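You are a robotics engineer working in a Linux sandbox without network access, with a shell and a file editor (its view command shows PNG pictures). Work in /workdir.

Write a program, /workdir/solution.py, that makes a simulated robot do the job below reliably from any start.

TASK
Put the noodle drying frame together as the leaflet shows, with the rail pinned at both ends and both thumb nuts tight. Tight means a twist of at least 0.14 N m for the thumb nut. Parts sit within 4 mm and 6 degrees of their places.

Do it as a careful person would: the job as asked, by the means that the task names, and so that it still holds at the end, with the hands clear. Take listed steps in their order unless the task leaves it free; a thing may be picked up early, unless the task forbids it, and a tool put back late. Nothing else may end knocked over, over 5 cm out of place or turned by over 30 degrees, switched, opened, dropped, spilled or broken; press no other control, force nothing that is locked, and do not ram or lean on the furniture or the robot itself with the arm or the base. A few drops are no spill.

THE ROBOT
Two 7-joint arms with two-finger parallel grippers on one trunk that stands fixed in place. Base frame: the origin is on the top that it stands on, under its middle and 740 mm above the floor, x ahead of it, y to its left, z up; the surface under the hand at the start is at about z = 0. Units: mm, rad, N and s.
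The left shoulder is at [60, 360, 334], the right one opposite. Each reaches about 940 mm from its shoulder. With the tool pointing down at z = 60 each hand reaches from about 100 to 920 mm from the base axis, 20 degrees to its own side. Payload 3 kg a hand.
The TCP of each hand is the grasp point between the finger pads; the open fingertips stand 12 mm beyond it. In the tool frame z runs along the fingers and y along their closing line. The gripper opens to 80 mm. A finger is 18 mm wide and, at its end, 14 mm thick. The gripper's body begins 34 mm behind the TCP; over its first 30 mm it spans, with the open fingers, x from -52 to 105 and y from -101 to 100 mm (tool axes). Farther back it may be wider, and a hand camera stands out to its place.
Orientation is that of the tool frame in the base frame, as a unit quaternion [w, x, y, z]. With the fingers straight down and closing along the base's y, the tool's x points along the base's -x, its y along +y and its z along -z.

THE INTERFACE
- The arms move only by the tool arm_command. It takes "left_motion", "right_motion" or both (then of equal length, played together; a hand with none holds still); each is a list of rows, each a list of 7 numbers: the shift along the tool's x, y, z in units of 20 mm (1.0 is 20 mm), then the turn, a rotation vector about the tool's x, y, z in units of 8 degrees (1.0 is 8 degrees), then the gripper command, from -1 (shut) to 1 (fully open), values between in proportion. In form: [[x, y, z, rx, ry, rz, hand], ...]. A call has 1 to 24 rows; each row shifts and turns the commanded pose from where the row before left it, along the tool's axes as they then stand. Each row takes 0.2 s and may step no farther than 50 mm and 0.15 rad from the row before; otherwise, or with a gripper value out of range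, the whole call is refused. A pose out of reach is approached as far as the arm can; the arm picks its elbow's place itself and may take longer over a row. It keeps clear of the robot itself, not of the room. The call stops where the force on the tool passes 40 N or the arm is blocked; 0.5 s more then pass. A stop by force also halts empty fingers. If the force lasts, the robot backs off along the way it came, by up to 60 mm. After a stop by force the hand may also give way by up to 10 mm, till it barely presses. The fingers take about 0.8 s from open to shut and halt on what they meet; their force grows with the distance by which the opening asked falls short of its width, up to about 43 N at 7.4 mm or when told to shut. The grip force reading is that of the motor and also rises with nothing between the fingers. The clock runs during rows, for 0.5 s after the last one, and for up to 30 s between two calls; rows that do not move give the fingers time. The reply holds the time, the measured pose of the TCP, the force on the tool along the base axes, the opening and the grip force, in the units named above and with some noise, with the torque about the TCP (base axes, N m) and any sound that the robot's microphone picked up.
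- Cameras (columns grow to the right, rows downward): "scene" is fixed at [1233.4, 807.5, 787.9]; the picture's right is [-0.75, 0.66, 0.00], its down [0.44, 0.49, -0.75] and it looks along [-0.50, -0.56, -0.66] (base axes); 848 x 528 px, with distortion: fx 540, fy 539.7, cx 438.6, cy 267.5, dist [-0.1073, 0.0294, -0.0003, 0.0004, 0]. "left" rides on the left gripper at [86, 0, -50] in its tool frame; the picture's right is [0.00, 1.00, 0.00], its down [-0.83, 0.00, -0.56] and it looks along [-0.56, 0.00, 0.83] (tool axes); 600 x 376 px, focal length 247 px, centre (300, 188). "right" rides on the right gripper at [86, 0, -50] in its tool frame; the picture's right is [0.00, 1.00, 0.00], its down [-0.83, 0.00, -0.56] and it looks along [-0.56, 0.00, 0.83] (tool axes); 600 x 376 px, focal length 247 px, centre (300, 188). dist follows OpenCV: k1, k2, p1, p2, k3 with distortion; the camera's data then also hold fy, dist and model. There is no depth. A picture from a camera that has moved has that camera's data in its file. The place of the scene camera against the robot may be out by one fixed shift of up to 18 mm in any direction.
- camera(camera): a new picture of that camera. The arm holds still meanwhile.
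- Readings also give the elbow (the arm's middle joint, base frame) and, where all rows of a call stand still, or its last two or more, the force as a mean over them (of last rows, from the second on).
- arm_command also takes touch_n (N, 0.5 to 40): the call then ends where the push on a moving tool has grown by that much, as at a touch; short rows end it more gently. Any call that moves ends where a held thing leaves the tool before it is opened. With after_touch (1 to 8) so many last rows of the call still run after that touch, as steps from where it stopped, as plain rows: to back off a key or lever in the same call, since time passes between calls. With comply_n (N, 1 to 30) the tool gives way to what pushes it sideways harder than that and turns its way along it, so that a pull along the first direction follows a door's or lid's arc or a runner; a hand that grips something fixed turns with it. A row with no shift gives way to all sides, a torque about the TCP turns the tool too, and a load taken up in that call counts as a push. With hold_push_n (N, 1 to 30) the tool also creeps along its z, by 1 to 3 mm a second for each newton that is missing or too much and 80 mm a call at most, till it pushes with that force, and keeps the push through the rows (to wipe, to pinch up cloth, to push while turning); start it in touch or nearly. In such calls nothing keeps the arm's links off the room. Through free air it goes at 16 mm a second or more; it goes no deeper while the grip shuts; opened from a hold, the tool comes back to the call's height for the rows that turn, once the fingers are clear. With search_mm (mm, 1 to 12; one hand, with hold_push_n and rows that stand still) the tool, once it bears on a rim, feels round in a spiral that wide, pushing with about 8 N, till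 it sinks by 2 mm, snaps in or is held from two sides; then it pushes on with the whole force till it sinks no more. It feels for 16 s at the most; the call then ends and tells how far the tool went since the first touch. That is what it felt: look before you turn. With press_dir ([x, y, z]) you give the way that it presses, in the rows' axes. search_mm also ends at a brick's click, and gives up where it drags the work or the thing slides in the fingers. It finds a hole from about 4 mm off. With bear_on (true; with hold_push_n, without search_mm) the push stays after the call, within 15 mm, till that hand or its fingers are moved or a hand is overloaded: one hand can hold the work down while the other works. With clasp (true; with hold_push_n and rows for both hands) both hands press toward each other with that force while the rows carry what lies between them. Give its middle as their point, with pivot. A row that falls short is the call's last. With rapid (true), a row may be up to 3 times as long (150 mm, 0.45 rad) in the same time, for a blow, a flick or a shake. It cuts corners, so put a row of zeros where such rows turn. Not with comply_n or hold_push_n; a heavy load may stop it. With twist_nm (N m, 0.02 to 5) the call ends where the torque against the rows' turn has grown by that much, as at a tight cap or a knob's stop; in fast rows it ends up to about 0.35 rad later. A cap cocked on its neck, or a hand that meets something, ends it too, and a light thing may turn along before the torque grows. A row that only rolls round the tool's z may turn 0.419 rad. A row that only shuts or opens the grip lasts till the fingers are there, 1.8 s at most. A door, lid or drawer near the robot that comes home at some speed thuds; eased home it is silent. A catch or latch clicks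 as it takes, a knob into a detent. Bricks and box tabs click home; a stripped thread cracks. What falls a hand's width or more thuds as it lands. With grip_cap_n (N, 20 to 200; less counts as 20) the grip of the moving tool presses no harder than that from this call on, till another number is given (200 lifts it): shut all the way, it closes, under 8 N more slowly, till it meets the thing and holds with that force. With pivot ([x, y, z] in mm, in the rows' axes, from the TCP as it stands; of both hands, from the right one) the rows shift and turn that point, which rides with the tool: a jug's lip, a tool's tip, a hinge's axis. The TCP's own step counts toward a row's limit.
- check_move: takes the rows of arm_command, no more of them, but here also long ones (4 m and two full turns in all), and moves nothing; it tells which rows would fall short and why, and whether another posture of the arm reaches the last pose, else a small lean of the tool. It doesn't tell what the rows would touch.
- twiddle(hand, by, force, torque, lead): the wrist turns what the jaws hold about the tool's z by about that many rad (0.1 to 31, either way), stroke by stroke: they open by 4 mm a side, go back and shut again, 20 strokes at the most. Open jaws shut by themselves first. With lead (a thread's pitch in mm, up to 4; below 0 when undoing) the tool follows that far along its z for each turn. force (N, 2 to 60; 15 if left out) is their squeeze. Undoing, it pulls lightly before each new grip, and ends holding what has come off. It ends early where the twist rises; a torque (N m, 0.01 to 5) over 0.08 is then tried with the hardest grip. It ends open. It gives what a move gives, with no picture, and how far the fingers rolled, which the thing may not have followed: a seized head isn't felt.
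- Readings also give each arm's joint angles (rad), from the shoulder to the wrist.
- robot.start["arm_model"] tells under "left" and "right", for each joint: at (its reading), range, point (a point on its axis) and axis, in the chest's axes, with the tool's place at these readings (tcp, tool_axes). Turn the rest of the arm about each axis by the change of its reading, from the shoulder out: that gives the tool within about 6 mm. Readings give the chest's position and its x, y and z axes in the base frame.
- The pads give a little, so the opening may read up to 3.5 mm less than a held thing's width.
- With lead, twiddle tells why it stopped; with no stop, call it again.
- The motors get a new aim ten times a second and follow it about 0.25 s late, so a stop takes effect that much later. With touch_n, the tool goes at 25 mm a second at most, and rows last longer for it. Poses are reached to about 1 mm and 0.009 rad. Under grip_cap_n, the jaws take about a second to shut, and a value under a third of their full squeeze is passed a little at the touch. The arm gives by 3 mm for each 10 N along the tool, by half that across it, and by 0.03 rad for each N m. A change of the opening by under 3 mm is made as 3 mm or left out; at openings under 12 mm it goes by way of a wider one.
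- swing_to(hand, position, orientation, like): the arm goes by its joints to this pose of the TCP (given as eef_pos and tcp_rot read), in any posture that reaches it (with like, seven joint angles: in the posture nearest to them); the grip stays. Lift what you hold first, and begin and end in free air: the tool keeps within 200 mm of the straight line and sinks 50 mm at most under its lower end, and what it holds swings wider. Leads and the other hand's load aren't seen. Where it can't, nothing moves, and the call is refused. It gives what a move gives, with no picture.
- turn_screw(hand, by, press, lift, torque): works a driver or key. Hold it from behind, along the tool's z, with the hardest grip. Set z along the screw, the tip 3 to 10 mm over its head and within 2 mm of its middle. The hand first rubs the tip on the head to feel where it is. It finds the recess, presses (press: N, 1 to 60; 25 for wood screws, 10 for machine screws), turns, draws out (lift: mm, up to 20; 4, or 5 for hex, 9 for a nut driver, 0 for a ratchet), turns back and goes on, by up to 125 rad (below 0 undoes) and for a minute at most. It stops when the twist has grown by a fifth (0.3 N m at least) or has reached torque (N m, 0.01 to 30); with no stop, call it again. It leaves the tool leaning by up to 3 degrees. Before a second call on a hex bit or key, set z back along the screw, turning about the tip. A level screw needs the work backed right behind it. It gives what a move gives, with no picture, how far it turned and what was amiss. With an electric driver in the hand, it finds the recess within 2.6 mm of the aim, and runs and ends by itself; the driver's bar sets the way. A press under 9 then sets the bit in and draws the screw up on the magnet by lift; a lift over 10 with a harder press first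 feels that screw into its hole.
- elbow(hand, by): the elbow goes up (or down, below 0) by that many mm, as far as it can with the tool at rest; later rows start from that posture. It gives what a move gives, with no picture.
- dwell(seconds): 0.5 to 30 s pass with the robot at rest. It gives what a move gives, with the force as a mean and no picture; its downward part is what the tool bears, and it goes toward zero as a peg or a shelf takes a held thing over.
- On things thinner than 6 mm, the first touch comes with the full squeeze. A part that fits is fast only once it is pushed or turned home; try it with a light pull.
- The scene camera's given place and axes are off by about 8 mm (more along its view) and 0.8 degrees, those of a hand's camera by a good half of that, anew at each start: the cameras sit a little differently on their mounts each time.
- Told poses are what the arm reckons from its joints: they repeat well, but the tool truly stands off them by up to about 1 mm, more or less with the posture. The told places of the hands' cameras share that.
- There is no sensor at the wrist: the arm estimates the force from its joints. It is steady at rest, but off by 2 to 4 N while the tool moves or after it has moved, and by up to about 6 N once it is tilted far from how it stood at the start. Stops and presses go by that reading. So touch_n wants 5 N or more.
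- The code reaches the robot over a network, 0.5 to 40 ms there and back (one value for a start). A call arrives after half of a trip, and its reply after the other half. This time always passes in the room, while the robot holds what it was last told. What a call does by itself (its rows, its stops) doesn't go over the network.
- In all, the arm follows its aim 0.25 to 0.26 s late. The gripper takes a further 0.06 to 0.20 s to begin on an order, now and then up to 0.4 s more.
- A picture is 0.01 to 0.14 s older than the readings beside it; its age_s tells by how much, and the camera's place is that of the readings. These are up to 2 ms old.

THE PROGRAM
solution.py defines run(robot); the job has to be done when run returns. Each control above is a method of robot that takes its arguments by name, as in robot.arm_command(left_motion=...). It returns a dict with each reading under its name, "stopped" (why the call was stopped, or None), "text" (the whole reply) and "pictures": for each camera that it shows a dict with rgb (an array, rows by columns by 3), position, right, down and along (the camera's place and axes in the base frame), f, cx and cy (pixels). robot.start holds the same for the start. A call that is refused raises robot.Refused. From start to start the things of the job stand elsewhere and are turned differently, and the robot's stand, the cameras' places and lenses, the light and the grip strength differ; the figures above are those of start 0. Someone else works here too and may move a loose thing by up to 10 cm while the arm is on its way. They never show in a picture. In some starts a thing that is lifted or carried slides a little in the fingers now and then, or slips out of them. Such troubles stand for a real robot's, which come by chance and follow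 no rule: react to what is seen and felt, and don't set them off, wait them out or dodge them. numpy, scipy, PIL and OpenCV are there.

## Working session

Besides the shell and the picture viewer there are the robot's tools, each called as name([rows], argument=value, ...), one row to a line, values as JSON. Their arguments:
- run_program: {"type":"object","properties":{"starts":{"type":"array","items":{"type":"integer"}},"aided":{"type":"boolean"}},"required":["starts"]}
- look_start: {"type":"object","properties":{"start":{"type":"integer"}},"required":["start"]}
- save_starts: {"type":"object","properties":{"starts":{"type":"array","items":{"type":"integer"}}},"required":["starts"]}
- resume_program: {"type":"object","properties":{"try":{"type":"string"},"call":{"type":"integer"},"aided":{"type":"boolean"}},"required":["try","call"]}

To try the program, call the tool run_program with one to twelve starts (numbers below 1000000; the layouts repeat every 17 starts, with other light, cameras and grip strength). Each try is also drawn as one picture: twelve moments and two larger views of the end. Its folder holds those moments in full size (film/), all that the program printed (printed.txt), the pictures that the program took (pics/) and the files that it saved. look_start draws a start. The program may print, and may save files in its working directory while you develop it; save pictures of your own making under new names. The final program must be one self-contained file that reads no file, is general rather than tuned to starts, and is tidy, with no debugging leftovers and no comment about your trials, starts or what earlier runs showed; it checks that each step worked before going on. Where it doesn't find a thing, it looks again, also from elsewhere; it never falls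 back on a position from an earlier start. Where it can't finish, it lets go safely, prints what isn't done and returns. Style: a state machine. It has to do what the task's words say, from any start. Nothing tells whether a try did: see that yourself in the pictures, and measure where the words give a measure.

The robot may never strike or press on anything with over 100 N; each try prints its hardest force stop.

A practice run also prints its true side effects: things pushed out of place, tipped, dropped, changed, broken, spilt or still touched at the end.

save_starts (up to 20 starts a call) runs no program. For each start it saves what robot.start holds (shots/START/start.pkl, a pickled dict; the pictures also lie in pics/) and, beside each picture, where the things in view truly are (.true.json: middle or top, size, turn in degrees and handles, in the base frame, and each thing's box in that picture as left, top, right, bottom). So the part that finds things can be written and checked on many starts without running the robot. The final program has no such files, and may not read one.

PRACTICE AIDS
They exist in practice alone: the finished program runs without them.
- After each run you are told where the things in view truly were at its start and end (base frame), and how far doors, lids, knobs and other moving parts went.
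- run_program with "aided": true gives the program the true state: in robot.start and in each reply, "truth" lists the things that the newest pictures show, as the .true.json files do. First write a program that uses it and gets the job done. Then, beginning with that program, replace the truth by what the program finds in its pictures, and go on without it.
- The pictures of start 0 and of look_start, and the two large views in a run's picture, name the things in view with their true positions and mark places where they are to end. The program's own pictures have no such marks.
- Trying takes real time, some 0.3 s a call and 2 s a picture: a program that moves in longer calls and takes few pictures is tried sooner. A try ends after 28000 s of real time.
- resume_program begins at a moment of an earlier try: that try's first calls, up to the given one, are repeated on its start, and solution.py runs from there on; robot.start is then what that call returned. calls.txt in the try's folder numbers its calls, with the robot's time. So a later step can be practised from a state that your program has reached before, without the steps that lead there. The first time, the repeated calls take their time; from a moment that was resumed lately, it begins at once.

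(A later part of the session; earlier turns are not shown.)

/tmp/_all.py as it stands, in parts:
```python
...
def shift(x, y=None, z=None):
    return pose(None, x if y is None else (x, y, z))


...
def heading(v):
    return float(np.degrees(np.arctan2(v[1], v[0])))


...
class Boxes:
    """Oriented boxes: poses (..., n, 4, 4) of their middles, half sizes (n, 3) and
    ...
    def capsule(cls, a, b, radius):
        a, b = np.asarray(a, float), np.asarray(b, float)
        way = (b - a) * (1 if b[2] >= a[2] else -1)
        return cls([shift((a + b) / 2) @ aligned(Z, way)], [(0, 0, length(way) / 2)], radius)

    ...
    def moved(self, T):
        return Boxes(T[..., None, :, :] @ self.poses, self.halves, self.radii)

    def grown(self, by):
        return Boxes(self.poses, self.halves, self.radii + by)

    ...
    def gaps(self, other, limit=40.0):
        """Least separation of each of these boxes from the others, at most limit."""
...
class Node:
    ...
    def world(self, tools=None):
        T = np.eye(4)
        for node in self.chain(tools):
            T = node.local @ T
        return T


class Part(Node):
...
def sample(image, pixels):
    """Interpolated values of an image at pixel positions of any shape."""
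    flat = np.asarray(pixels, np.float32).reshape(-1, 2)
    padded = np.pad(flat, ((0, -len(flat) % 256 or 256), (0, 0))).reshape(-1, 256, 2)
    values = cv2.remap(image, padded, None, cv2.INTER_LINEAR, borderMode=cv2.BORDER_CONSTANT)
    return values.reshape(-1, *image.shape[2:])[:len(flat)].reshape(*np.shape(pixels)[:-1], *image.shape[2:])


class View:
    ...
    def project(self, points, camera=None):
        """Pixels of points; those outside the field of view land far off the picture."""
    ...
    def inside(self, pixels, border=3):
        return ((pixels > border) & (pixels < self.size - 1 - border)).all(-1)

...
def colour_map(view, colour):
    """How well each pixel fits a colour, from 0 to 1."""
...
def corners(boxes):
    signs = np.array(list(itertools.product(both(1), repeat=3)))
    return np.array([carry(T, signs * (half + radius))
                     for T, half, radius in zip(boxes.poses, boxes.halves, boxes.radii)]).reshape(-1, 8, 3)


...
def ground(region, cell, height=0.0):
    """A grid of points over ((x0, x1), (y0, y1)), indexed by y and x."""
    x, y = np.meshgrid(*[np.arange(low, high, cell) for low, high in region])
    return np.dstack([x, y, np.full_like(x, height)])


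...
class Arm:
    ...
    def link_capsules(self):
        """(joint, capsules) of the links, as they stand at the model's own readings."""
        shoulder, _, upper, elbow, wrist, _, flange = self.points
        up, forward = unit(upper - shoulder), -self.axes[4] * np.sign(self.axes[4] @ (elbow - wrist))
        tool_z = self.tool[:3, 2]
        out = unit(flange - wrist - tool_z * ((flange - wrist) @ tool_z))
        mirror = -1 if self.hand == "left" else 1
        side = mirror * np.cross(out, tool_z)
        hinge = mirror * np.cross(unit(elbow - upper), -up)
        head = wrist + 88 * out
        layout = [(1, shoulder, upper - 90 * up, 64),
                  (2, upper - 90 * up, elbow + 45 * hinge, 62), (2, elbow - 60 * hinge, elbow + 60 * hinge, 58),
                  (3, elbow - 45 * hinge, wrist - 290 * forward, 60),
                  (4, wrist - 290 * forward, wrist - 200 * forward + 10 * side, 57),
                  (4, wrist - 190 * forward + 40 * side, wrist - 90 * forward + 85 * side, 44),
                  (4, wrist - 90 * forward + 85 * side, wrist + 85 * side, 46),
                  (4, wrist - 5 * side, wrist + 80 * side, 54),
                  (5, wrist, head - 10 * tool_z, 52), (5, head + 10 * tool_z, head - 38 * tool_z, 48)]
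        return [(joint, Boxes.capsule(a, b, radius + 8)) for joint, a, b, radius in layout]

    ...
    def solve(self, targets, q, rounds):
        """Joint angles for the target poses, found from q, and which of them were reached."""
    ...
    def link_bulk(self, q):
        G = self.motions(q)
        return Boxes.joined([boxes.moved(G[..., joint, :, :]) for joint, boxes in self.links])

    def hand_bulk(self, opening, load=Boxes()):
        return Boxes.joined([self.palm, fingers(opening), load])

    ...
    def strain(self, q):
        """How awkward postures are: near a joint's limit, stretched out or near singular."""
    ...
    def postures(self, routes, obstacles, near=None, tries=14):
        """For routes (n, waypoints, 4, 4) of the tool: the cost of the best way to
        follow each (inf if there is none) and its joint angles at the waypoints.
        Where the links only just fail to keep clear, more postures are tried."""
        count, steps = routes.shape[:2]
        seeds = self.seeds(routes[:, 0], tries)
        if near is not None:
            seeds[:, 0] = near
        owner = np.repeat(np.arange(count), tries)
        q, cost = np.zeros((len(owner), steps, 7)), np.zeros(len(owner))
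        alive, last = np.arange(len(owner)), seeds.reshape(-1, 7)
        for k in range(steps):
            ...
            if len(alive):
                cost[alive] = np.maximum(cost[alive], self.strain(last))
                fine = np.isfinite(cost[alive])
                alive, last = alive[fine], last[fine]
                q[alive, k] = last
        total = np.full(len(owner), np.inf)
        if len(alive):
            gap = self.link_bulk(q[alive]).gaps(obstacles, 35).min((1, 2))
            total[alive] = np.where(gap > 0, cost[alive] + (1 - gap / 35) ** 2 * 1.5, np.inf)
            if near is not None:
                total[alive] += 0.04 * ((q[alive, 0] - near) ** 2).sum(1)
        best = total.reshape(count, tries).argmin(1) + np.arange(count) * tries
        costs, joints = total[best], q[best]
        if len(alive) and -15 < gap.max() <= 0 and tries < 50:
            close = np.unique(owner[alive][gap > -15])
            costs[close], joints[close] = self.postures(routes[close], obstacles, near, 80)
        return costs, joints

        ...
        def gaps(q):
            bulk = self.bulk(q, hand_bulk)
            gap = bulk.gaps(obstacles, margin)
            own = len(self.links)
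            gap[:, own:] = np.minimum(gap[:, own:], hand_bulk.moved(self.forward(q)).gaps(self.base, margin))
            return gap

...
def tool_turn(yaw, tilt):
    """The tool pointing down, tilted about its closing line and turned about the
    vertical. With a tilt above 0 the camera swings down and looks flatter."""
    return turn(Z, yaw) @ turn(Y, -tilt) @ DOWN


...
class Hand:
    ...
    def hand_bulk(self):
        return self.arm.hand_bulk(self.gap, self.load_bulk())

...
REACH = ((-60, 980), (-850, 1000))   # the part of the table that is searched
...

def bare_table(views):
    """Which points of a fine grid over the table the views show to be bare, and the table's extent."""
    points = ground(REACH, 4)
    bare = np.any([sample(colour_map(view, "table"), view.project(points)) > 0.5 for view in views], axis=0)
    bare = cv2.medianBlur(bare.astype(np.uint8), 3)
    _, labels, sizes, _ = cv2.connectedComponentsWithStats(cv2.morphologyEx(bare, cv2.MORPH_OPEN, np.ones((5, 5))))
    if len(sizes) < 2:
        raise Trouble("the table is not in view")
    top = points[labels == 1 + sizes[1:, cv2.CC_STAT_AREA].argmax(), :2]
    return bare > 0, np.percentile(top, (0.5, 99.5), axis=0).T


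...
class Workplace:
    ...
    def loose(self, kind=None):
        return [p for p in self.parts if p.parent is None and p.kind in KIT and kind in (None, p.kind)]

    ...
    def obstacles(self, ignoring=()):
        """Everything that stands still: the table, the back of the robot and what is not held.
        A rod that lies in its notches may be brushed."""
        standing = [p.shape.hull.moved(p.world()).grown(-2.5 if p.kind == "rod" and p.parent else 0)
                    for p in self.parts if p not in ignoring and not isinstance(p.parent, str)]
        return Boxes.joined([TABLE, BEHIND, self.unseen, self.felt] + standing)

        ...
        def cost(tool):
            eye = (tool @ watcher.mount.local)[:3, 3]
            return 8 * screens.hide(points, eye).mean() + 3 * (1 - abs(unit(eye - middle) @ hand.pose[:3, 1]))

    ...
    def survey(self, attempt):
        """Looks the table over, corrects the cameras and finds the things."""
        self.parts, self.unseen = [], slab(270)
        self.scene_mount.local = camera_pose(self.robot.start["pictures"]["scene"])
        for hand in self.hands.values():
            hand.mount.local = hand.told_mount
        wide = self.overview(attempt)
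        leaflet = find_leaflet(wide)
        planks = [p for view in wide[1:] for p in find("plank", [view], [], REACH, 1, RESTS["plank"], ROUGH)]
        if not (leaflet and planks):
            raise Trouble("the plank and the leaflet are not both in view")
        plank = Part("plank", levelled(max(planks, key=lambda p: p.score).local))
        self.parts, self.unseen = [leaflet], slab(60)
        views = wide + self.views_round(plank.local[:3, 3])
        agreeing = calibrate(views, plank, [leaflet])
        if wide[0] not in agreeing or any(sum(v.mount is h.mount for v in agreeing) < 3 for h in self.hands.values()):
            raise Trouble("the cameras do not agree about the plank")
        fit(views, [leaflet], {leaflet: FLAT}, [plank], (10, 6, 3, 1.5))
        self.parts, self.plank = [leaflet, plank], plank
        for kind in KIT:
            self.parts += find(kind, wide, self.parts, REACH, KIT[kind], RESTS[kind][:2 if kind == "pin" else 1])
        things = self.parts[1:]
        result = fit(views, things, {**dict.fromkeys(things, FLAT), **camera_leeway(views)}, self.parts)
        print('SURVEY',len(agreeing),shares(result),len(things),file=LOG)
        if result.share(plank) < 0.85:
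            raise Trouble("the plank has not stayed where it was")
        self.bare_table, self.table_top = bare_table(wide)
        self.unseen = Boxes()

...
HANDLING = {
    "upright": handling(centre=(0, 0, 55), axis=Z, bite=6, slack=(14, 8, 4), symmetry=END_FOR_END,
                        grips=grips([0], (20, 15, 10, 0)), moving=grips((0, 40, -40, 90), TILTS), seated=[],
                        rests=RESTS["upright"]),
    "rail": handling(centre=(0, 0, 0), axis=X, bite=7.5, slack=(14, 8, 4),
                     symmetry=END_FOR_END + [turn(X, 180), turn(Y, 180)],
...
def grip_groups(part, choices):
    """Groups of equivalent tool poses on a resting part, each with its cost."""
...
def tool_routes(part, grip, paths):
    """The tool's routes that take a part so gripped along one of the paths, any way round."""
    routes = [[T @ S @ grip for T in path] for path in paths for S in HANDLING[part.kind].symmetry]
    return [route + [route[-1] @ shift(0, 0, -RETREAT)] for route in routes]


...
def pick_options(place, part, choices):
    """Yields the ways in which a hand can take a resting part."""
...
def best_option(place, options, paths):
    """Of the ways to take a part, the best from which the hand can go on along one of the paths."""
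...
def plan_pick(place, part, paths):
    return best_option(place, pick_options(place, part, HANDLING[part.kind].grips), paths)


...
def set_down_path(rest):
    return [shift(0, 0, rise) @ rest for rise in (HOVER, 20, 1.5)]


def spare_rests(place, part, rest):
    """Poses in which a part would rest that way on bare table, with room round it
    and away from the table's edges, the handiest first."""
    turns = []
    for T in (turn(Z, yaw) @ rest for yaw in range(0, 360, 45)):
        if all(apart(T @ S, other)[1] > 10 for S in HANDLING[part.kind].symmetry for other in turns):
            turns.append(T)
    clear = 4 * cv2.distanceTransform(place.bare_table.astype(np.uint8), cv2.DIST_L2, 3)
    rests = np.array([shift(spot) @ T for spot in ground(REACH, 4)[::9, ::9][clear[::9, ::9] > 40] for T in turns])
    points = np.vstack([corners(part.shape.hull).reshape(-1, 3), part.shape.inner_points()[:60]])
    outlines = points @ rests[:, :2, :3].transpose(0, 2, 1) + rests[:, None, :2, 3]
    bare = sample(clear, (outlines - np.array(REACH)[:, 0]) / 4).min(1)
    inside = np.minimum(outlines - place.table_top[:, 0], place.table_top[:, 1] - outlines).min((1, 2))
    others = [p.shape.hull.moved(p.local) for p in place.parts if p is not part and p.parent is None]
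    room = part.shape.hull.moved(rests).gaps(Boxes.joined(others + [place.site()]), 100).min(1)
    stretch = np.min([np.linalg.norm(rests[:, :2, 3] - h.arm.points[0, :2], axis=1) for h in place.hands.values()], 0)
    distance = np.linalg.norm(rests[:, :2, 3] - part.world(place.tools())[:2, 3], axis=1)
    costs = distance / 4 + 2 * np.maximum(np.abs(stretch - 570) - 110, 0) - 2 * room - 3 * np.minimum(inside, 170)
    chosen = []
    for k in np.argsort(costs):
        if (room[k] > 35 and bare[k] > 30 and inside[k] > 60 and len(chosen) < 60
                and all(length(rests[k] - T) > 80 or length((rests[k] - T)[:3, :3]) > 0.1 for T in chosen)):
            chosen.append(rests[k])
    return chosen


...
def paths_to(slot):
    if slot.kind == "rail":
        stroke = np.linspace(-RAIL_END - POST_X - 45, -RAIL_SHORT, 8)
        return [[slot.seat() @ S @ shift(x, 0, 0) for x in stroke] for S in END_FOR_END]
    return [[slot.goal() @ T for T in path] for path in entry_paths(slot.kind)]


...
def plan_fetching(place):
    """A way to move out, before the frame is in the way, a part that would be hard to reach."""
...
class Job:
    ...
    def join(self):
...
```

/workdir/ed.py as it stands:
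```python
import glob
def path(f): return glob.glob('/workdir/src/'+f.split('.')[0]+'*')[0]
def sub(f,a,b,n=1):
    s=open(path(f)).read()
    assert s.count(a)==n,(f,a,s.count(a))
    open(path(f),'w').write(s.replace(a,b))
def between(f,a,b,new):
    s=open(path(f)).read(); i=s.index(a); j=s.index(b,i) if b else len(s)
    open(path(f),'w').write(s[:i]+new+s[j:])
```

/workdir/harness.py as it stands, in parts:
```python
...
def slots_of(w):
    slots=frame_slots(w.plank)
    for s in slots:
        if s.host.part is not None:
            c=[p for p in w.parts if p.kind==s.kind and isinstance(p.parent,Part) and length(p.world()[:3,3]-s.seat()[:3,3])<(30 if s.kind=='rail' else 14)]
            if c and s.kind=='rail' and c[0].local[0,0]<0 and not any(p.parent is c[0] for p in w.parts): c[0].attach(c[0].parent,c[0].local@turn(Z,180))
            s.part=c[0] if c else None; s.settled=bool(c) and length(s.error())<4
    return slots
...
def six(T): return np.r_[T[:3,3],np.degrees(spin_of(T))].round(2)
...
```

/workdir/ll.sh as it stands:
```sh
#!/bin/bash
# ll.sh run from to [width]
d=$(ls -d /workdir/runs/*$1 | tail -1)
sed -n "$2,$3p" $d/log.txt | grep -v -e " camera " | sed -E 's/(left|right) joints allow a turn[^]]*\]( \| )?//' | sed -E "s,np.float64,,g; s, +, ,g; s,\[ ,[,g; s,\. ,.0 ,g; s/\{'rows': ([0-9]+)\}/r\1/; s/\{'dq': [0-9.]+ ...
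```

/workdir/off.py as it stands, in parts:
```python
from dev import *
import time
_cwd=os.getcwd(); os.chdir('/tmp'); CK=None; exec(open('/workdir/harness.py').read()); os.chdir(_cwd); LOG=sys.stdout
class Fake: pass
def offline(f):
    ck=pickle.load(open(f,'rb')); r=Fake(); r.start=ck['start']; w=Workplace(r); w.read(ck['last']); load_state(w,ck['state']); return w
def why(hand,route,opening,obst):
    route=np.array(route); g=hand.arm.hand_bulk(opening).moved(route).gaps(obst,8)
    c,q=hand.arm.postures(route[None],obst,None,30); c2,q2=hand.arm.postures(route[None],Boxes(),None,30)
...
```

```bash
cd /workdir && cat > t_.py <<'E'
from off import *
import dev; dev.six=six
w=offline('/workdir/runs/033_start38/ck_01.pkl'); slots=slots_of(w)
for p in w.parts: print(p.kind,six(p.world()),p.parent is not None)
s=[s for s in slots if s.kind=='upright' and not s.part][0]
paths=paths_to(s); h=HANDLING['upright']
part=w.loose('upright')[0]
obst=w.obstacles([part]); print(len(obst))
for opt in pick_options(w,part,h.grips):
    routes=np.array(tool_routes(part,opt.grip,paths))
    g=opt.hand.arm.hand_bulk(opt.width+5).moved(routes).gaps(obst,8).min((1,2))
    c2,q2=opt.hand.arm.postures(routes,Boxes(),None,30)
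    c,q=opt.hand.arm.postures(routes,obst,None,30)
    lg=[opt.hand.arm.link_bulk(q2[k]).gaps(obst,35).min().round(1) if np.isfinite(c2[k]) else None for k in range(len(routes))]
    print(opt.hand.name,round(opt.cost,2),six(opt.grip),'\n  hand',g.round(1),'\n  free',c2.round(1),'\n  obst',c.round(1),'\n  lg',lg)
E
python3 t_.py; ./ll.sh 033_start38 1 60 170
```

```text
leaflet [267.1    2.97   0.06   0.03  -0.01  -0.48] False
plank [ 385.87 -123.98   -0.4     0.02   -0.01   95.24] False
block [575.94 -29.82   0.13   0.01   0.01  90.2 ] False
upright [ 528.6   131.33    8.06  122.36   10.13 -122.35] False
upright [375.33  -8.83  27.32   0.15  -0.02  95.01] True
rail [ 156. -598.   10.    0.    0.  135.] False
arm [480. 518.   0.   0.   0.  90.] False
arm [419.87 272.49   0.03   0.     0.    89.96] False
rod [ 422.52 -443.96   16.04    0.     -0.      1.32] False
rod [ 422.02 -401.72   16.04   -0.      0.      1.28] False
rod [ 423.32 -486.06   16.      0.      0.      1.35] False
rod [ 421.18 -359.53   16.04   -0.      0.01    1.32] False
rod [ 423.54 -527.57   16.     -0.      0.01    1.25] False
rod [ 425.63 -567.42   15.99   -0.      0.01    1.32] False
pin [519.5   44.99  29.     0.    -0.     2.59] False
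pin [598.49 114.34  29.    -0.    -0.     0.  ] False
nut [ 408. -670.    0.    0.    0.    0.] False
nut [ 480. -634.    0.    0.    0.    0.] False
27
left 2.24 [  -8.36   -0.     55.   -142.79   -0.02 -109.58] 
  hand [  8.   -9.7   8.   -9.7   8.  -11.1   8.  -11.1] 
  free [inf 0.4 inf 0.8 inf 0.4 inf 0.6] 
  obst [inf inf inf inf inf inf inf inf] 
  lg [None, np.float64(-76.9), None, np.float64(-76.9), None, np.float64(-78.3), None, np.float64(-78.1)]
left 1.22 [  -7.82   -0.     55.   -137.88   -0.02 -115.7 ] 
  hand [  5.8 -11.5   8.  -11.5   8.  -12.9   8.  -12.9] 
  free [inf 0.4 inf 0.8 inf 0.4 inf 0.4] 
  obst [inf inf inf inf inf inf inf inf] 
  lg [None, np.float64(-78.7), None, np.float64(-78.8), None, np.float64(-78.7), None, np.float64(-78.7)]
STATE survey
#1 t=1.2 arm_c l [580.9 23.8 380.6] F[0.8 1.4 0.1] gap 80.1 r3 
#2 t=2.3 arm_c r [398.3 -426.9 380.3] F[-0.8 0.2 -0.6] gap 80.1 r3 
 SWING from [0.489 0.194 0.091 1.696 -0.017 1.253 0.583] like [0.11 0.06 0.09 1.85 -0.0 1.23 0.39] to [628.0 245.0 388.] got [0.267 0.061 -0.073 1.848 0.009 1.229 0.384]
#3 t=3.7 swing l [628.4 246.3 387.6] F[1.0 0.8 0.0] gap 80.1  
 SWING from [0.267 0.061 -0.073 1.848 0.009 1.229 0.384] like [-0.06 -0.04 -0.03 1.96 0.02 1.21 0.25] to [606.0 406.0 391.] got [0.117 -0.04 -0.204 1.962 0.005 1.213 0.25
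#4 t=5.0 swing l [606.0 406.9 391.3] F[0.4 0.5 -0.2] gap 80.1  
#5 t=7.0 swing l [541.9 544.3 391.2] F[0.2 1.3 0.6] gap 80.1  
#6 t=8.4 swing l [445.4 649.8 386.9] F[0.4 1.3 0.1] gap 80.1  
#7 t=9.8 swing l [329.7 719.7 379.6] F[-0.7 1.6 1.4] gap 80.1  
#8 t=11.1 swing r [408.5 -512.2 343.4] F[-0.5 -0.5 -0.7] gap 80.1  
#9 t=12.3 swing r [384.2 -619.4 361.8] F[0.3 -0.4 0.2] gap 80.1  
#10 t=13.6 swing r [329.9 -720.2 380.2] F[-0.4 1.6 0.1] gap 80.1  
 = v001s
#12 t=15.8 swing l [415.7 600.0 363.0] F[1.7 0.5 0.7] gap 80.1  
#13 t=17.8 swing l [457.7 460.8 349.5] F[1.4 2.2 0.9] gap 80.1  
#14 t=19.1 swing l [450.5 319.8 342.5] F[0.6 2.0 0.7] gap 80.1  
#15 t=20.5 swing l [397.4 192.1 339.7] F[1.2 0.7 -0.4] gap 80.1  
 = v002l
#17 t=21.9 swing l [431.1 367.2 340.0] F[1.2 0.5 0.4] gap 80.1  
#18 t=23.9 swing l [382.1 536.6 339.7] F[2.3 1.0 -0.1] gap 80.1  
 = v003l
#20 t=25.3 swing l [329.9 719.5 380.7] F[0.7 0.9 -0.2] gap 80.1  
#21 t=27.0 swing r [426.5 -596.2 364.3] F[-0.8 -1.2 -0.7] gap 80.1  
#22 t=28.3 swing r [472.0 -450.9 352.9] F[0.5 -1.5 -0.6] gap 80.1  
#23 t=29.7 swing r [463.2 -301.5 345.2] F[-1.1 -1.1 -0.1] gap 80.1  
#24 t=31.2 swing r [404.3 -169.6 340.9] F[0.0 0.2 0.9] gap 80.1  
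 = v004r
#26 t=32.8 swing r [440.1 -287.1 340.4] F[-0.5 1.9 0.3] gap 80.1  
#27 t=34.1 swing r [437.4 -408.6 340.2] F[-0.4 0.5 -0.7] gap 80.1  
#28 t=35.5 swing r [398.5 -522.1 340.5] F[0.3 0.4 0.2] gap 80.1  
 = v005r
#30 t=40.1 swing r [486.4 -360.1 255.1] F[-0.9 -0.6 0.8] gap 80.1  
#31 t=41.5 swing r [472.4 -152.5 164.1] F[0.2 2.0 1.5] gap 80.1  
 = v006r
#33 t=43.6 swing r [614.6 -185.5 307.2] F[-0.8 0.7 -0.6] gap 80.1  
 SWING from [-0.021 0.25 0.332 1.789 0.0 1.311 -1.063] like [0.11 0.04 0.17 2.14 -0.05 1.06 -1.82] to [566.0 -219.0 283.] got [0.01 0.038 0.272 2.135 -0.047 1.065 -1.817]
#34 t=46.1 swing r [566.2 -219.0 282.8] F[0.1 0.6 -0.5] gap 80.1  
#35 t=47.9 swing r [504.2 -252.2 256.1] F[0.6 -0.3 -0.1] gap 80.1  
#36 t=49.6 swing r [429.7 -269.6 220.1] F[0.8 -0.2 -0.9] gap 80.1  
#37 t=51.0 swing r [440.5 -203.1 203.9] F[0.1 -0.2 -1.1] gap 80.1  
#38 t=52.2 swing r [436.3 -128.9 179.8] F[1.0 -1.1 -0.4] gap 80.1  
 = v007r
 SWING from [0.49 -0.079 0.068 2.646 -0.112 0.485 -2.485] like [0.36 -0.09 0.16 2.55 -0.25 0.94 -2.31] to [418.0 -191.0 189.] got [0.447 -0.087 0.072 2.552 -0.264 0.939 -
#40 t=53.9 swing r [417.6 -191.3 188.4] F[-0.2 1.8 0.1] gap 80.1  
#41 t=55.3 swing r [400.7 -267.3 234.1] F[-0.7 3.3 -0.8] gap 80.1  
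#42 t=56.5 swing r [569.7 -269.8 267.1] F[0.1 2.7 0.3] gap 80.1  
#43 t=57.8 swing r [723.7 -334.1 329.5] F[-0.8 1.5 -0.4] gap 80.1  
#44 t=59.2 swing r [565.0 -115.6 192.3] F[0.0 1.4 1.1] gap 80.1  
#45 t=60.6 swing r [368.3 -11.2 141.4] F[0.4 4.1 0.8] gap 80.1  
 = v008r
#47 t=61.9 swing r [478.3 -191.7 180.3] F[-0.5 4.0 0.4] gap 80.1  
```

```bash
cd /workdir && cat sm.sh; ls -d runs/*_start{4,21,38} 2>/dev/null; for r in $(ls -d runs/0[23]*_start{4,21,38} 2>/dev/null); do echo $r; grep -hE "^(PLAN|TROUBLE|JUDGE|FETCH)" $r/log.txt 2>/dev/null | cut -c1-170 | head -14; done; ls runs/033_start38 | head -30
```

```text
#!/bin/bash
# sm.sh glob : short summary of runs
for d in /workdir/runs/$1; do echo "== $(basename $d) $(grep -c . $d/calls.txt) calls, last ck $(grep CHECKPOINT $d/log.txt | tail -1 | cut -d' ' -f2-)"; grep -e JUDGE $d/log.txt; grep -A12 Traceback $d/printed.txt | tail -4; grep -n -e TROUBLE -e SLID -e LOOSE -e GONE -e SHIFTED -e ASTRAY -e SEEK -e "FOUND IN" -e LOCATE -e "LOST FRAME" -e "FRAME MOVED" -e REFUSED -e leant -e "STOP the arm" -e "entered [a-z]* True" -e sound -e thud $d/log.txt | sed -E 's/(left|right) joints allow a turn[^]]*\]( \| )?//; s, +, ,g' | cut -c1-${2:-170} | head -${3:-14}; done
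runs/007_start4
runs/024_start4
runs/026_start4
runs/027_start4
runs/033_start38
runs/024_start4
TROUBLE the plank is not in view
PLAN nut right 0.08 [ 583.35 -215.89   -0.01] [   0.     -0.     16.   -173.87   46.59    0.  ] [ 582. -692.    0.] cpu 19.6
PLAN upright right 1.22 [528.4  131.33   7.99] [  -8.86   -0.     55.   -147.45   -0.01 -103.23] False cpu 24.0
PLAN upright right 2.33 [536.71 211.75   7.98] [  -8.44   -0.     55.   -142.81   -0.   -109.57] False cpu 25.7
PLAN rail right 3.82 [ 501.71 -159.87    9.98] [-140.     -0.      6.85    0.    159.99    0.  ] False cpu 26.9
PLAN pin right 1.24 [519.19  45.08  29.  ] [  2.2   -8.21  17.79 -76.53 -99.74 -44.19] False cpu 35.7
PLAN pin right 0.37 [597.85 114.06  29.  ] [   4.25   -7.36   17.79  -61.82 -107.07  -35.69] False cpu 37.4
PLAN arm right 0.97 [419.64 272.8   -0.01] [  -0.      0.     16.61 -120.95 -120.95  -12.71] False cpu 39.0
TROUBLE something has been moved
PLAN arm left 0.83 [446.48 362.84  -0.01] [   0.     -0.     16.61 -120.95 -120.95  -12.71] False cpu 42.0
PLAN arm left 5.6 [286.77 416.48  -0.01] [   0.      0.     15.    127.28 -127.28   -0.  ] False cpu 43.3
PLAN nut left 0.96 [ 584.15 -147.7    -0.  ] [   0.     -0.     16.     46.59 -173.87   -0.  ] False cpu 44.8
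PLAN nut right 0.25 [ 582. -692.    0.] [  0.     0.    16.   142.8  109.58   0.  ] False cpu 46.6
PLAN rod right 0.66 [ 425.77 -570.04   16.02] [ -0.   0.   7.  -0. 180.  -0.] False cpu 51.0
runs/026_start4
PLAN nut right 0.33 [ 584.64 -147.41    0.01] [  -0.     -0.     16.   -178.46   23.49   -0.  ] [ 474. -692.    0.] cpu 31.7
PLAN nut right 0.51 [ 584.03 -215.48    0.01] [   0.     -0.     16.   -178.46   23.49    0.  ] [ 582. -764.    0.] cpu 42.2
PLAN arm left 3.81 [286.45 416.43   0.01] [   0.    -47.     17.68 -113.44 -113.44  -25.15] [474. 460.   0.] cpu 56.1
PLAN rail right 2.32 [ 502.09 -159.46   10.  ] [-140.      0.      6.41   -0.    164.99   -0.  ] [ 186. -620.   10.] cpu 71.1
PLAN upright right 2.62 [536.46 212.1    8.03] [  -8.83   -0.     55.   -147.45   -0.   -103.24] False cpu 82.5
PLAN upright left 6.43 [528.38 131.62   8.02] [  -7.86   -0.     55.   -137.88   -0.01 -115.7 ] [233.9 291.9   8. ] cpu 88.9
PLAN upright right 2.35 [233.9 291.9   8. ] [ -7.88  -0.    55.   137.89   0.   115.7 ] False cpu 90.1
PLAN rail right 1.84 [ 186. -620.   10.] [-140.     -0.      7.18    0.    155.      0.  ] False cpu 91.5
TROUBLE something has been moved
TROUBLE no rail can be taken to its place
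TROUBLE no rail can be taken to its place
JUDGE upright 1.5 1.1 | rail 550.0 | pin 170.4 335.8 | arm 348.2 550.7 | nut 723.1 507.3 | rod 325.5 317.5 312.1 310.1 313.7 320.1 t 370.8
runs/027_start4
FETCH nut 0.7501123521474333 True
PLAN nut right 0.32 [ 584.42 -147.75   -0.  ] [ -0.     0.    16.   178.46 -23.49   0.  ] [ 480. -634.    0.] cpu 40.4
FETCH nut 0.8101719049350428 True
PLAN nut right 0.72 [ 583.86 -215.84   -0.  ] [   0.     -0.     16.   -173.87   46.59    0.  ] [ 408. -634.    0.] cpu 58.7
FETCH arm 4.133880428719472 False
PLAN arm left 2.78 [286.5  415.96  -0.  ] [   0.    -47.     17.35 -116.4  -116.4   -20.52] [480. 410.   0.] cpu 81.3
FETCH rail 4.130144348157823 False
PLAN rail right 2.23 [ 501.99 -159.82   10.01] [ -0.    -0.     4.5    0.   179.99   0.01] [ 408. -706.   10.] cpu 103.5
PLAN upright right 1.84 [536.35 211.86   8.04] [  -8.82   -0.     55.   -147.45   -0.01 -103.24] False cpu 122.2
PLAN upright right 8.82 [528.22 131.46   8.04] [-8.82 -0.   95.   -0.01 70.    0.01] [ 180.1 -694.1    8. ] cpu 130.1
PLAN upright right 2.94 [ 180.1 -694.1    8. ] [  -8.85    0.     55.   -147.45   -0.   -103.24] False cpu 132.0
PLAN rail right 2.09 [ 408. -706.   10.] [-140.      0.      7.18    0.    155.      0.  ] False cpu 135.2
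PLAN pin right 0.84 [519.29  45.3   29.01] [  0.    -8.5   17.79 -90.73 -90.73 -52.38] False cpu 147.2
PLAN pin right 0.36 [597.84 113.97  29.  ] [   4.25   -7.36   17.79  -61.82 -107.07  -35.69] False cpu 150.0
runs/033_start38
FETCH nut 1.022490739901288 True
PLAN nut right 0.59 [ 583.74 -216.01    0.  ] [ -0.    -0.    16.   -31.26 177.27   0.  ] [ 408. -670.    0.] cpu 44.1
FETCH nut 0.8377570109458046 True
PLAN nut right 0.53 [ 584.57 -147.92    0.01] [ -0.    -0.    16.   -61.56 169.14   0.  ] [ 480. -634.    0.] cpu 65.3
FETCH arm 3.8918950045542715 False
PLAN arm left 2.59 [287.04 416.04   0.01] [   0.    -47.     17.35 -116.4  -116.4   -20.52] [480. 518.   0.] cpu 86.7
FETCH rail 3.6749651543628596 False
PLAN rail right 4.64 [ 501.97 -159.7     9.97] [  60.     -0.      6.89    0.   -160.01   -0.01] [ 156. -598.   10.] cpu 111.2
PLAN upright right 1.91 [536.81 211.71   8.07] [  -8.35   -0.     55.   -142.8    -0.01 -109.58] False cpu 129.4
PLAN upright left 1.15 [528.6  131.33   8.06] [ -8.8   -0.    55.    -0.01 110.     0.01] [565. 374.   8.] cpu 133.7
TROUBLE no upright can be taken to its place
TROUBLE no upright can be taken to its place
TROUBLE no upright can be taken to its place
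TROUBLE no upright can be taken to its place
calls.txt
ck_00.pkl
ck_01.pkl
film
film.png
log.txt
pics
printed.txt
solution.py
v001s.pkl
v002l.pkl
v003l.pkl
v004r.pkl
v005r.pkl
v006r.pkl
v007r.pkl
v008r.pkl
v009l.pkl
v010l.pkl
v011l.pkl
v012r.pkl
v013s.pkl
v014r.pkl
v015r.pkl
v016s.pkl
v017r.pkl
v018s.pkl
v019r.pkl
v020r.pkl
v021s.pkl
```

```bash
cd /workdir && cat > t_.py <<'E'
from off import *
import dev; dev.six=six
w=offline('/workdir/runs/033_start38/ck_01.pkl'); slots=slots_of(w)
s=[s for s in slots if s.kind=='upright' and not s.part][0]
paths=paths_to(s); h=HANDLING['upright']
part=w.loose('upright')[0]
print(w.table_top)
options=list(pick_options(w,part,h.moving)); print([(o.hand.name[0],round(o.cost,1)) for o in options])
fut=copy.copy(w); others=[p for p in w.parts if p is not part]
for rest in spare_rests(w,part,h.rests[0]):
    t=time.time()
    plan=best_option(w,options,[set_down_path(rest)])
    fut.parts=others+[Part('upright',rest)]
    po=list(pick_options(fut,fut.parts[-1],h.grips))
    on=plan_pick(fut,fut.parts[-1],paths)
    print(rest[:2,3].round(),round(heading(rest[:3,2])),plan and (plan.hand.name[0],round(plan.cost,1)),''.join(o.hand.name[0] for o in po),on and (on.hand.name[0],round(on.cost,1)),round(time.time()-t,1))
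E
python3 t_.py
```

```text
[[ -56.  656.]
 [-798.  602.]]
[('l', np.float64(0.7)), ('l', np.float64(1.6)), ('l', np.float64(2.6)), ('l', np.float64(2.2)), ('r', np.float64(2.5)), ('l', np.float64(2.6)), ('l', np.float64(2.5)), ('r', np.float64(2.9)), ('l', np.float64(3.9)), ('l', np.float64(3.4))]
[565. 374.] 180 ('l', np.float64(1.3)) llllllll None 1.0
[ 192. -503.] 90 ('r', np.float64(7.2)) r None 1.3
[277. 482.] 180 None l None 1.0
[ 192. -297.] -90 None  None 1.2
[ 35. 518.] 0 None l None 1.1
```

View /workdir/runs/033_start38/film.png

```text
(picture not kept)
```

```bash
cd /workdir && cat > e_.py <<'E'
from ed import *
sub('e_','Boxes.capsule(a, b, radius + 8))','Boxes.capsule(a, b, radius + 8))')
sub('e_','''            total[alive] = np.where(gap > 0, cost[alive] + (1 - gap / 35) ** 2 * 1.5, np.inf)
''','''            tightness = 1.5 * (1 - gap / 35) ** 2 + (gap < 0) * (3 - gap)
            total[alive] = np.where(gap > -5, cost[alive] + tightness, np.inf)
''')
sub('e_','''        Where the links only just fail to keep clear, more postures are tried."""''','''        Where the links only just fail to keep clear, more postures are tried,
        and at a high cost they may give up a part of their padding."""''')
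sub('g_','''def bare_table(views):
    """Which points of a fine grid over the table the views show to be bare, and the table's extent."""
    points = ground(REACH, 4)
    bare = np.any([sample(colour_map(view, "table"), view.project(points)) > 0.5 for view in views], axis=0)
    bare = cv2.medianBlur(bare.astype(np.uint8), 3)
''','''def bare_table(views, parts=()):
    """Which points of a fine grid over the table are bare but for the parts, and the table's extent."""
    points = ground(REACH, 4)
    bare = np.any([sample(colour_map(view, "table"), view.project(points)) > 0.5 for view in views], axis=0)
    bare = cv2.medianBlur(bare.astype(np.uint8), 3)
    for box in (box for part in parts for box in corners(part.shape.hull.grown(10).moved(part.local))):
        cv2.fillConvexPoly(bare, cv2.convexHull(((box - points[0, 0])[:, :2] / 4).astype(np.int32)), 1)
''')
sub('g_','''bare_table(wide)
''','''bare_table(wide, [p for p in self.loose() if p.kind != "rod"])
''')
sub('h_','''    chosen = []
    for k in np.argsort(costs):
        if (room[k] > 35 and bare[k] > 30 and inside[k] > 60 and len(chosen) < 60
''','''    cramped, chosen = (room < 35) | (bare < 30) | (inside < 60), []
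    for k in np.lexsort((costs, cramped)):
        if (room[k] > 15 and bare[k] > 20 and inside[k] > 30 and len(chosen) < 60
''')
sub('h_','[clear[::9, ::9] > 40]','[clear[::9, ::9] > 20]')
E
python3 e_.py && cat > t_.py <<'E'
from off import *
import dev; dev.six=six
w=offline('/workdir/runs/033_start38/ck_01.pkl'); slots=slots_of(w)
w0=offline('/workdir/runs/033_start38/ck_00.pkl')
print([(p.kind,p.local[:2,3].round()) for p in w0.loose() if p.kind!='rod'])
b=w.bare_table.astype(np.uint8); points=ground(REACH,4)
for box in (box for part in w0.loose() if part.kind!='rod' for box in corners(part.shape.hull.grown(10).moved(part.local))):
    cv2.fillConvexPoly(b, cv2.convexHull(((box - points[0, 0])[:, :2] / 4).astype(np.int32)), 1)
cv2.imwrite('v/a.png',np.hstack([w.bare_table*255,b*255]).astype(np.uint8))
w.bare_table=b>0
s=[s for s in slots if s.kind=='upright' and not s.part][0]
paths=paths_to(s); h=HANDLING['upright']
part=w.loose('upright')[0]
print(w.table_top)
options=list(pick_options(w,part,h.moving)); print([(o.hand.name[0],round(o.cost,1)) for o in options])
fut=copy.copy(w); others=[p for p in w.parts if p is not part]
for rest in spare_rests(w,part,h.rests[0]):
    t=time.time()
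    plan=best_option(w,options,[set_down_path(rest)])
    fut.parts=others+[Part('upright',rest)]
    po=list(pick_options(fut,fut.parts[-1],h.grips))
    on=plan_pick(fut,fut.parts[-1],paths)
    print(rest[:2,3].round(),round(heading(rest[:3,2])),plan and (plan.hand.name[0],round(float(plan.cost),1)),''.join(o.hand.name[0] for o in po),on and (on.hand.name[0],round(float(on.cost),1)),round(time.time()-t,1))
E
python3 t_.py
```

```text
[('block', array([576., -30.])), ('upright', array([529., 131.])), ('upright', array([537., 212.])), ('rail', array([ 502., -160.])), ('arm', array([287., 416.])), ('arm', array([420., 272.])), ('pin', array([520.,  45.])), ('pin', array([598., 114.])), ('nut', array([ 584., -216.])), ('nut', array([ 585., -148.]))]
[[ -56.  656.]
 [-798.  602.]]
[('l', np.float64(0.7)), ('l', np.float64(1.6)), ('l', np.float64(2.6)), ('l', np.float64(2.2)), ('r', np.float64(2.5)), ('l', np.float64(2.6)), ('l', np.float64(2.5)), ('r', np.float64(2.9)), ('l', np.float64(3.9)), ('l', np.float64(3.4))]
[457. 410.] 180 ('l', 1.9) llllllll None 0.8
[529. 158.] 180 ('l', 1.0) rlrlrlrlrlrlr ('r', 1.7) 0.7
[529. 374.] 180 ('l', 1.4) llllllll None 0.7
[385. 374.] 180 ('l', 4.6) llllrl None 1.2
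[565. 446.] 180 ('l', 1.9) llllllll None 0.8
[432. 350.] 135 ('l', 2.2) llllllll None 0.9
[359. 158.] 0 ('l', 0.8) rlrrlrlrlrlrlr ('r', 0.7) 0.6
[360. 434.] -135 ('l', 5.9) lrlrll ('r', 2.5) 1.2
[287. 410.] 0 ('l', 2.2) llllllll None 0.8
[349. 446.] 180 ('l', 5.4) lllll None 1.1
[359. 374.] 0 ('l', 0.9) llllllll None 0.9
[360. 386.] 135 ('l', 4.0) llll None 1.0
[215. 374.] 0 ('l', 6.1) rrrrlr ('r', 3.5) 1.1
[312. 470.] -45 ('l', 2.3) lllll None 1.1
[ 192. -503.] 90 ('r', 7.1) rr None 1.3
[204. 278.] 45 ('l', 6.5) rlrlr ('r', 2.2) 1.3
[277. 482.] 180 None ll None 1.1
[ 192. -297.] -90 None  None 1.5
[288. 350.] 135 ('l', 5.7) rrlrl None 1.2
[228. 459.] -90 ('l', 6.6) lll None 1.1
[228. 289.] 90 None  None 1.5
[240. 506.] -45 ('l', 4.7) llll None 1.0
[179. 446.] 0 ('l', 5.7) ll None 1.1
[216. 386.] 135 None  None 1.2
[168. 470.] -45 None ll None 1.2
[ 96. 506.] -45 None  None 1.0
[ 35. 518.] 0 None l None 1.1
[432.  98.] 135 ('l', 1.6) llllllll None 1.1
[493.  86.] 180 None lrllll None 0.7
[540. 218.] -135 ('l', 0.8) lrlrlrlr ('r', 1.3) 0.6
[420.  98.] 45 ('l', 0.7) lrlrlr ('r', 0.9) 0.3
[323.  86.] 0 ('l', 2.8)  None 0.2
[588. 181.] 90 ('l', 0.8) lllrlll None 0.6
[576. 314.] 135 ('l', 0.9) llllllll None 0.7
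[588. 387.] -90 ('l', 0.7) llllllll None 0.8
[288. 398.] -135 ('r', 9.9) lrl None 1.4
[456. 434.] -45 ('l', 0.7) llllllll None 0.7
[ 252. -622.] 135 None  None 0.1
[ 228. -575.] 90 None r ('r', 7.3) 0.4
[ 324. -694.] 135 None  None 0.2
[ 529. -742.] 180 ('r', 2.9) rrrrrrrr ('r', 0.9) 1.0
[ 359. -742.] 0 ('r', 2.5) rrrrrrrr ('r', 1.5) 1.0
[395. 446.] 0 ('l', 0.7) llllllll None 1.0
[276. 314.] 45 ('l', 4.4) rrrlrlr ('r', 5.8) 1.5
[ 144. -730.] 135 ('r', 4.2) rrrrrrrr ('r', 2.9) 0.7
[ 228. -405.] -90 None rr ('r', 5.9) 0.5
[ 205. -742.] 180 ('r', 3.1) rrrrrrrr ('r', 1.6) 0.9
[324. 506.] -135 ('l', 4.9) lllll None 1.0
[300. 531.] -90 ('l', 5.4) llllll None 1.1
[  35. -742.] 0 ('r', 2.9) rrrrrrrr ('r', 1.7) 0.8
[  12. -719.] 90 None  None 0.1
[205. 518.] 180 ('l', 5.7) ll None 1.0
[192. 531.] -90 None ll None 0.9
[ 132. -502.] -45 None  None 0.1
[300. 361.] 90 ('l', 4.0) lrlrlrll None 1.0
[ 204. -574.] -45 None  None 0.1
[  24. -610.] -45 ('r', 4.3) rrr ('r', 4.5) 0.9
[107. 482.] 0 None ll None 1.1
[192. 361.] 90 ('l', 7.1)  None 1.2
[204. 386.] 45 ('l', 5.7) ll None 1.1
```

```bash
cd /workdir && cat > t_.py <<'E'
from off import *
import dev; dev.six=six
for r in sys.argv[1:]:
    w=offline(f'/workdir/runs/{r}/ck_00.pkl'); slots=slots_of(w); w.moved=[]
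    b=w.bare_table.astype(np.uint8); points=ground(REACH,4)
    for box in (box for part in w.loose() if part.kind!='rod' for box in corners(part.shape.hull.grown(10).moved(part.local))):
        cv2.fillConvexPoly(b, cv2.convexHull(((box - points[0, 0])[:, :2] / 4).astype(np.int32)), 1)
    w.bare_table=b>0
    print(r,[(p.kind,p.local[:2,3].round().tolist()) for p in w.loose('nut')])
    for k in range(4):
        t=time.time(); plan=plan_fetching(w)
        if not plan: print('  none',round(time.time()-t)); break
        h=plan.hand; obst=w.obstacles([plan.part]); tool=plan.part.world()@plan.grip
        route=np.array([[shift(0,0,z)@tool for z in (55,25,12,0)]])
        c,q=h.arm.postures(route,obst,plan.joints,14)
        g=h.arm.link_bulk(q[0]).gaps(obst,35).min(1).round(1)
        park=h.arm.postures(np.array([[shift(330,h.side*720,380)@tool_turn(0,0)]]),Boxes())[1][0,0]
        path=h.arm.path(park,plan.joints,h.arm.hand_bulk(80),w.obstacles())
        print('  ',plan.part.kind,h.name,round(plan.cost,1),plan.part.local[:2,3].round(),'>',plan.rest[:2,3].round(),six(plan.grip),'links',g,'path',path and len(path),round(time.time()-t),'s',flush=True)
        plan.part.local=plan.rest; w.moved.append(plan.part)
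E
(python3 t_.py 033_start30 032_start13 > /tmp/o1 2>&1 &) ; python3 t_.py 033_start47 027_start13 > /tmp/o2 2>&1; sleep 20; cat /tmp/o1 /tmp/o2
```

```text
033_start30 [('nut', [893.0, 73.0]), ('nut', [854.0, -29.0])]
FETCH nut inf False
FETCH nut 15.17150527418475 True
   nut right 2.4 [854. -29.] > [ 624. -418.] [ -3.     0.    18.99 171.67   0.    54.13] links [35.  35.  35.  31.1] path 2 29 s
FETCH nut inf False
  none 29
032_start13 [('nut', [854.0, -28.0]), ('nut', [893.0, 73.0])]
FETCH nut inf True
   nut right 2.4 [854. -28.] > [ 624. -418.] [  -2.82   -1.03   18.99 -163.66  -28.86  -51.6 ] links [35. 35. 35. 35.] path 2 18 s
FETCH nut inf False
   nut left 11.1 [893.  73.] > [516. 410.] [  -3.     -0.     22.85 -166.3     0.    -68.88] links [35.  23.6 11.9 -0.4] path 2 17 s
  none 14
033_start47 [('nut', [854.0, -29.0]), ('nut', [893.0, 72.0])]
FETCH nut 13.024063483160925 True
   nut right 2.4 [854. -29.] > [ 624. -418.] [ -3.     0.    18.99 171.67   0.    54.13] links [35.  35.  35.  30.8] path 2 18 s
FETCH nut inf False
   nut left 16.6 [893.  72.] > [444. 626.] [ -2.6    1.5   20.98 154.77 -41.47  56.33] links [35.  20.5  8.4 -4. ] path 2 18 s
  none 15
027_start13 [('nut', [854.0, -28.0]), ('nut', [893.0, 73.0])]
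FETCH nut inf True
   nut right 2.4 [854. -28.] > [ 624. -418.] [  -2.82   -1.03   18.99 -163.66  -28.86  -51.6 ] links [35. 35. 35. 35.] path 2 19 s
FETCH nut inf False
   nut left 11.1 [893.  73.] > [516. 410.] [  -3.     -0.     22.85 -166.3     0.    -68.88] links [35.  23.4 11.8 -0.4] path 2 17 s
  none 14
```

```bash
cd /workdir && grep -n -i -A12 '"leaflet"' src/b_shapes.py | head -50; cat > t_.py <<'E'
from off import *
import dev; dev.six=six
for r in sys.argv[1:]:
    w=offline(f'/workdir/runs/{r}/ck_00.pkl'); slots=slots_of(w); w.moved=[]
    nut=max(w.loose('nut'),key=lambda p:p.local[0,3]); h=w.hands['left']
    print(r,six(w.parts[0].local),six(nut.local),'block',six(w.loose('block')[0].local),h.arm.points[0].round(1),h.arm.points[1].round(1))
    obst=w.obstacles([nut])
    for tilt in (-35,-40,-45,-50,-55,-60,-65,-70):
      for st,rise in ((3,0),(3,3),(3,6)):
        best=[]
        for cost,tools in grip_groups(nut,[(st,tilt,rise)]):
            tools=np.array(tools)
            hg=h.arm.hand_bulk(24.8+8).moved(tools).gaps(obst,20).min(1)
            for T,g in zip(tools,hg):
                if g<-6: continue
                seeds=h.arm.seeds(T[None],120)[0]; q,ok=h.arm.solve(np.repeat(T[None],120,0),seeds,40)
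                q=q[ok]
                if not len(q): continue
                q=q[np.isfinite(h.arm.strain(q))]
                if not len(q): continue
                lg=h.arm.link_bulk(q).gaps(obst,35); k=lg.min(1).argmax()
                best.append((round(float(min(lg[k].min(),g+3)),1),round(heading(-T[:3,0])),round(float(g),1),round(float(lg[k].min()),1),int(lg[k].argmin()),q[k].round(2).tolist()))
        best.sort(reverse=True); print(tilt,st,rise,best[:2],flush=True)
E
python3 t_.py 033_start30
```

```text
228:    s, lean = Shape("leaflet", "paper"), turn(Y, -30)
229-    sheet = carry(lean, [(0, y, z) for y, z in rectangle(210, 150, 0, 150)])
230-    for a, b in zip(sheet, np.roll(sheet, -1, 0)):
231-        out = np.cross(b - a, lean[:3, 0])
232-        s.edge(a, b, lean[:3, 0] + 1e-5 * out, -lean[:3, 0] + 1e-5 * out)
233-    s.solid = Boxes.spanning(((-2, -0.5), both(209), (1, 299))).moved(lean)
234-    s.hull = Boxes.joined([Boxes.spanning(((-12, 0), both(210), (0, 300))).moved(lean),
235-                           Boxes.spanning(((-185, 0), both(210), (0, 6)),
236-                                          ((-185, -110), both(210), (0, 190)))])
237-    return s
238-
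239-
240-SHAPES = {s.kind: s for s in (plank_shape(), upright_shape(), rail_shape(), arm_shape(), pin_shape(),
033_start30 [470.56 123.44   0.07  -0.04  -0.01   5.25] [893.38  72.57  -0.01  -0.     0.    -0.  ] block [876.05 170.4    0.09   0.01   0.    89.92] [ 60.  360.  334.1] [ 60.  360.  334.1]
-35 3 0 [(-18.6, 160, -0.1, -18.6, 1, [0.26, 1.48, 0.15, 0.68, -0.21, 0.38, -3.08])]
-35 3 3 [(-10.4, 160, 0.6, -10.4, 1, [0.2, 1.48, 0.28, 0.69, -0.43, 0.39, -3.0]), (-18.6, 150, 0.3, -18.6, 1, [0.28, 1.47, 0.11, 0.68, 0.1, 0.4, -3.49])]
-35 3 6 [(-5.3, 160, 2.2, -5.3, 1, [0.15, 1.49, 0.4, 0.68, -0.61, 0.42, -2.94]), (-5.8, 150, 2.1, -5.8, 1, [0.16, 1.49, 0.37, 0.69, -0.32, 0.41, -3.32])]
-40 3 0 [(-5.3, 150, -1.8, -5.3, 1, [0.12, 1.51, 0.43, 0.74, -0.4, 0.28, -3.3]), (-7.8, 160, -0.9, -7.8, 1, [0.14, 1.5, 0.37, 0.72, -0.67, 0.28, -2.86])]
-40 3 3 [(-1.9, 150, -0.6, -1.9, 1, [0.12, 1.49, 0.42, 0.76, -0.4, 0.27, -3.3]), (-4.3, 160, -0.1, -4.3, 1, [0.13, 1.49, 0.39, 0.74, -0.7, 0.28, -2.85])]
-40 3 6 [(0.9, 150, 0.5, 0.9, 1, [0.11, 1.48, 0.44, 0.77, -0.42, 0.27, -3.29]), (-1.4, 160, 0.8, -1.4, 1, [0.12, 1.49, 0.42, 0.75, -0.75, 0.29, -2.83])]
-45 3 0 [(-5.6, 150, -3.1, -5.6, 1, [0.13, 1.5, 0.4, 0.79, -0.3, 0.14, -3.38]), (-11.8, 160, -1.9, -11.8, 1, [0.14, 1.51, 0.33, 0.74, -0.74, 0.16, -2.77])]
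-45 3 3 [(-2.3, 150, -1.8, -2.3, 1, [0.13, 1.49, 0.39, 0.81, -0.3, 0.13, -3.37]), (-8.1, 170, 1.1, -8.1, 1, [0.1, 1.53, 0.48, 0.69, -1.27, 0.31, -2.27])]
-45 3 6 [(0.5, 150, -0.4, 0.5, 1, [0.14, 1.47, 0.37, 0.83, -0.24, 0.13, -3.4]), (-4.3, 180, 4.3, -4.3, 1, [0.13, 1.51, 0.49, 0.68, -1.42, 0.45, -2.0])]
-50 3 0 [(-22.7, 160, -5.5, -22.7, 1, [0.22, 1.52, 0.15, 0.76, -0.54, 0.01, -2.8]), (-24.1, 180, -4.3, -24.1, 1, [0.29, 1.48, 0.02, 0.68, -1.12, 0.27, -1.86])]
-50 3 3 [(-15.4, 180, -2.0, -15.4, 1, [0.23, 1.48, 0.19, 0.68, -1.31, 0.32, -1.83]), (-19.7, 160, -2.5, -19.7, 1, [0.24, 1.49, 0.12, 0.79, -0.45, -0.01, -2.85])]
-50 3 6 [(-4.4, 150, -5.1, -4.4, 1, [0.12, 1.5, 0.42, 0.84, -0.24, 0.02, -3.45]), (-8.0, 180, 0.3, -8.0, 7, [0.12, 1.51, 0.49, 0.69, -1.63, 0.42, -1.81])]
-55 3 0 []
-55 3 3 []
-55 3 6 [(-14.7, 180, -5.3, -14.7, 7, [0.15, 1.5, 0.38, 0.68, -1.75, 0.36, -1.6]), (-31.8, 160, -5.5, -31.8, 1, [0.29, 1.51, 0.03, 0.8, -0.18, -0.13, -3.02])]
-60 3 0 []
-60 3 3 []
-60 3 6 []
-65 3 0 []
-65 3 3 []
-65 3 6 []
-70 3 0 []
-70 3 3 []
-70 3 6 []
```

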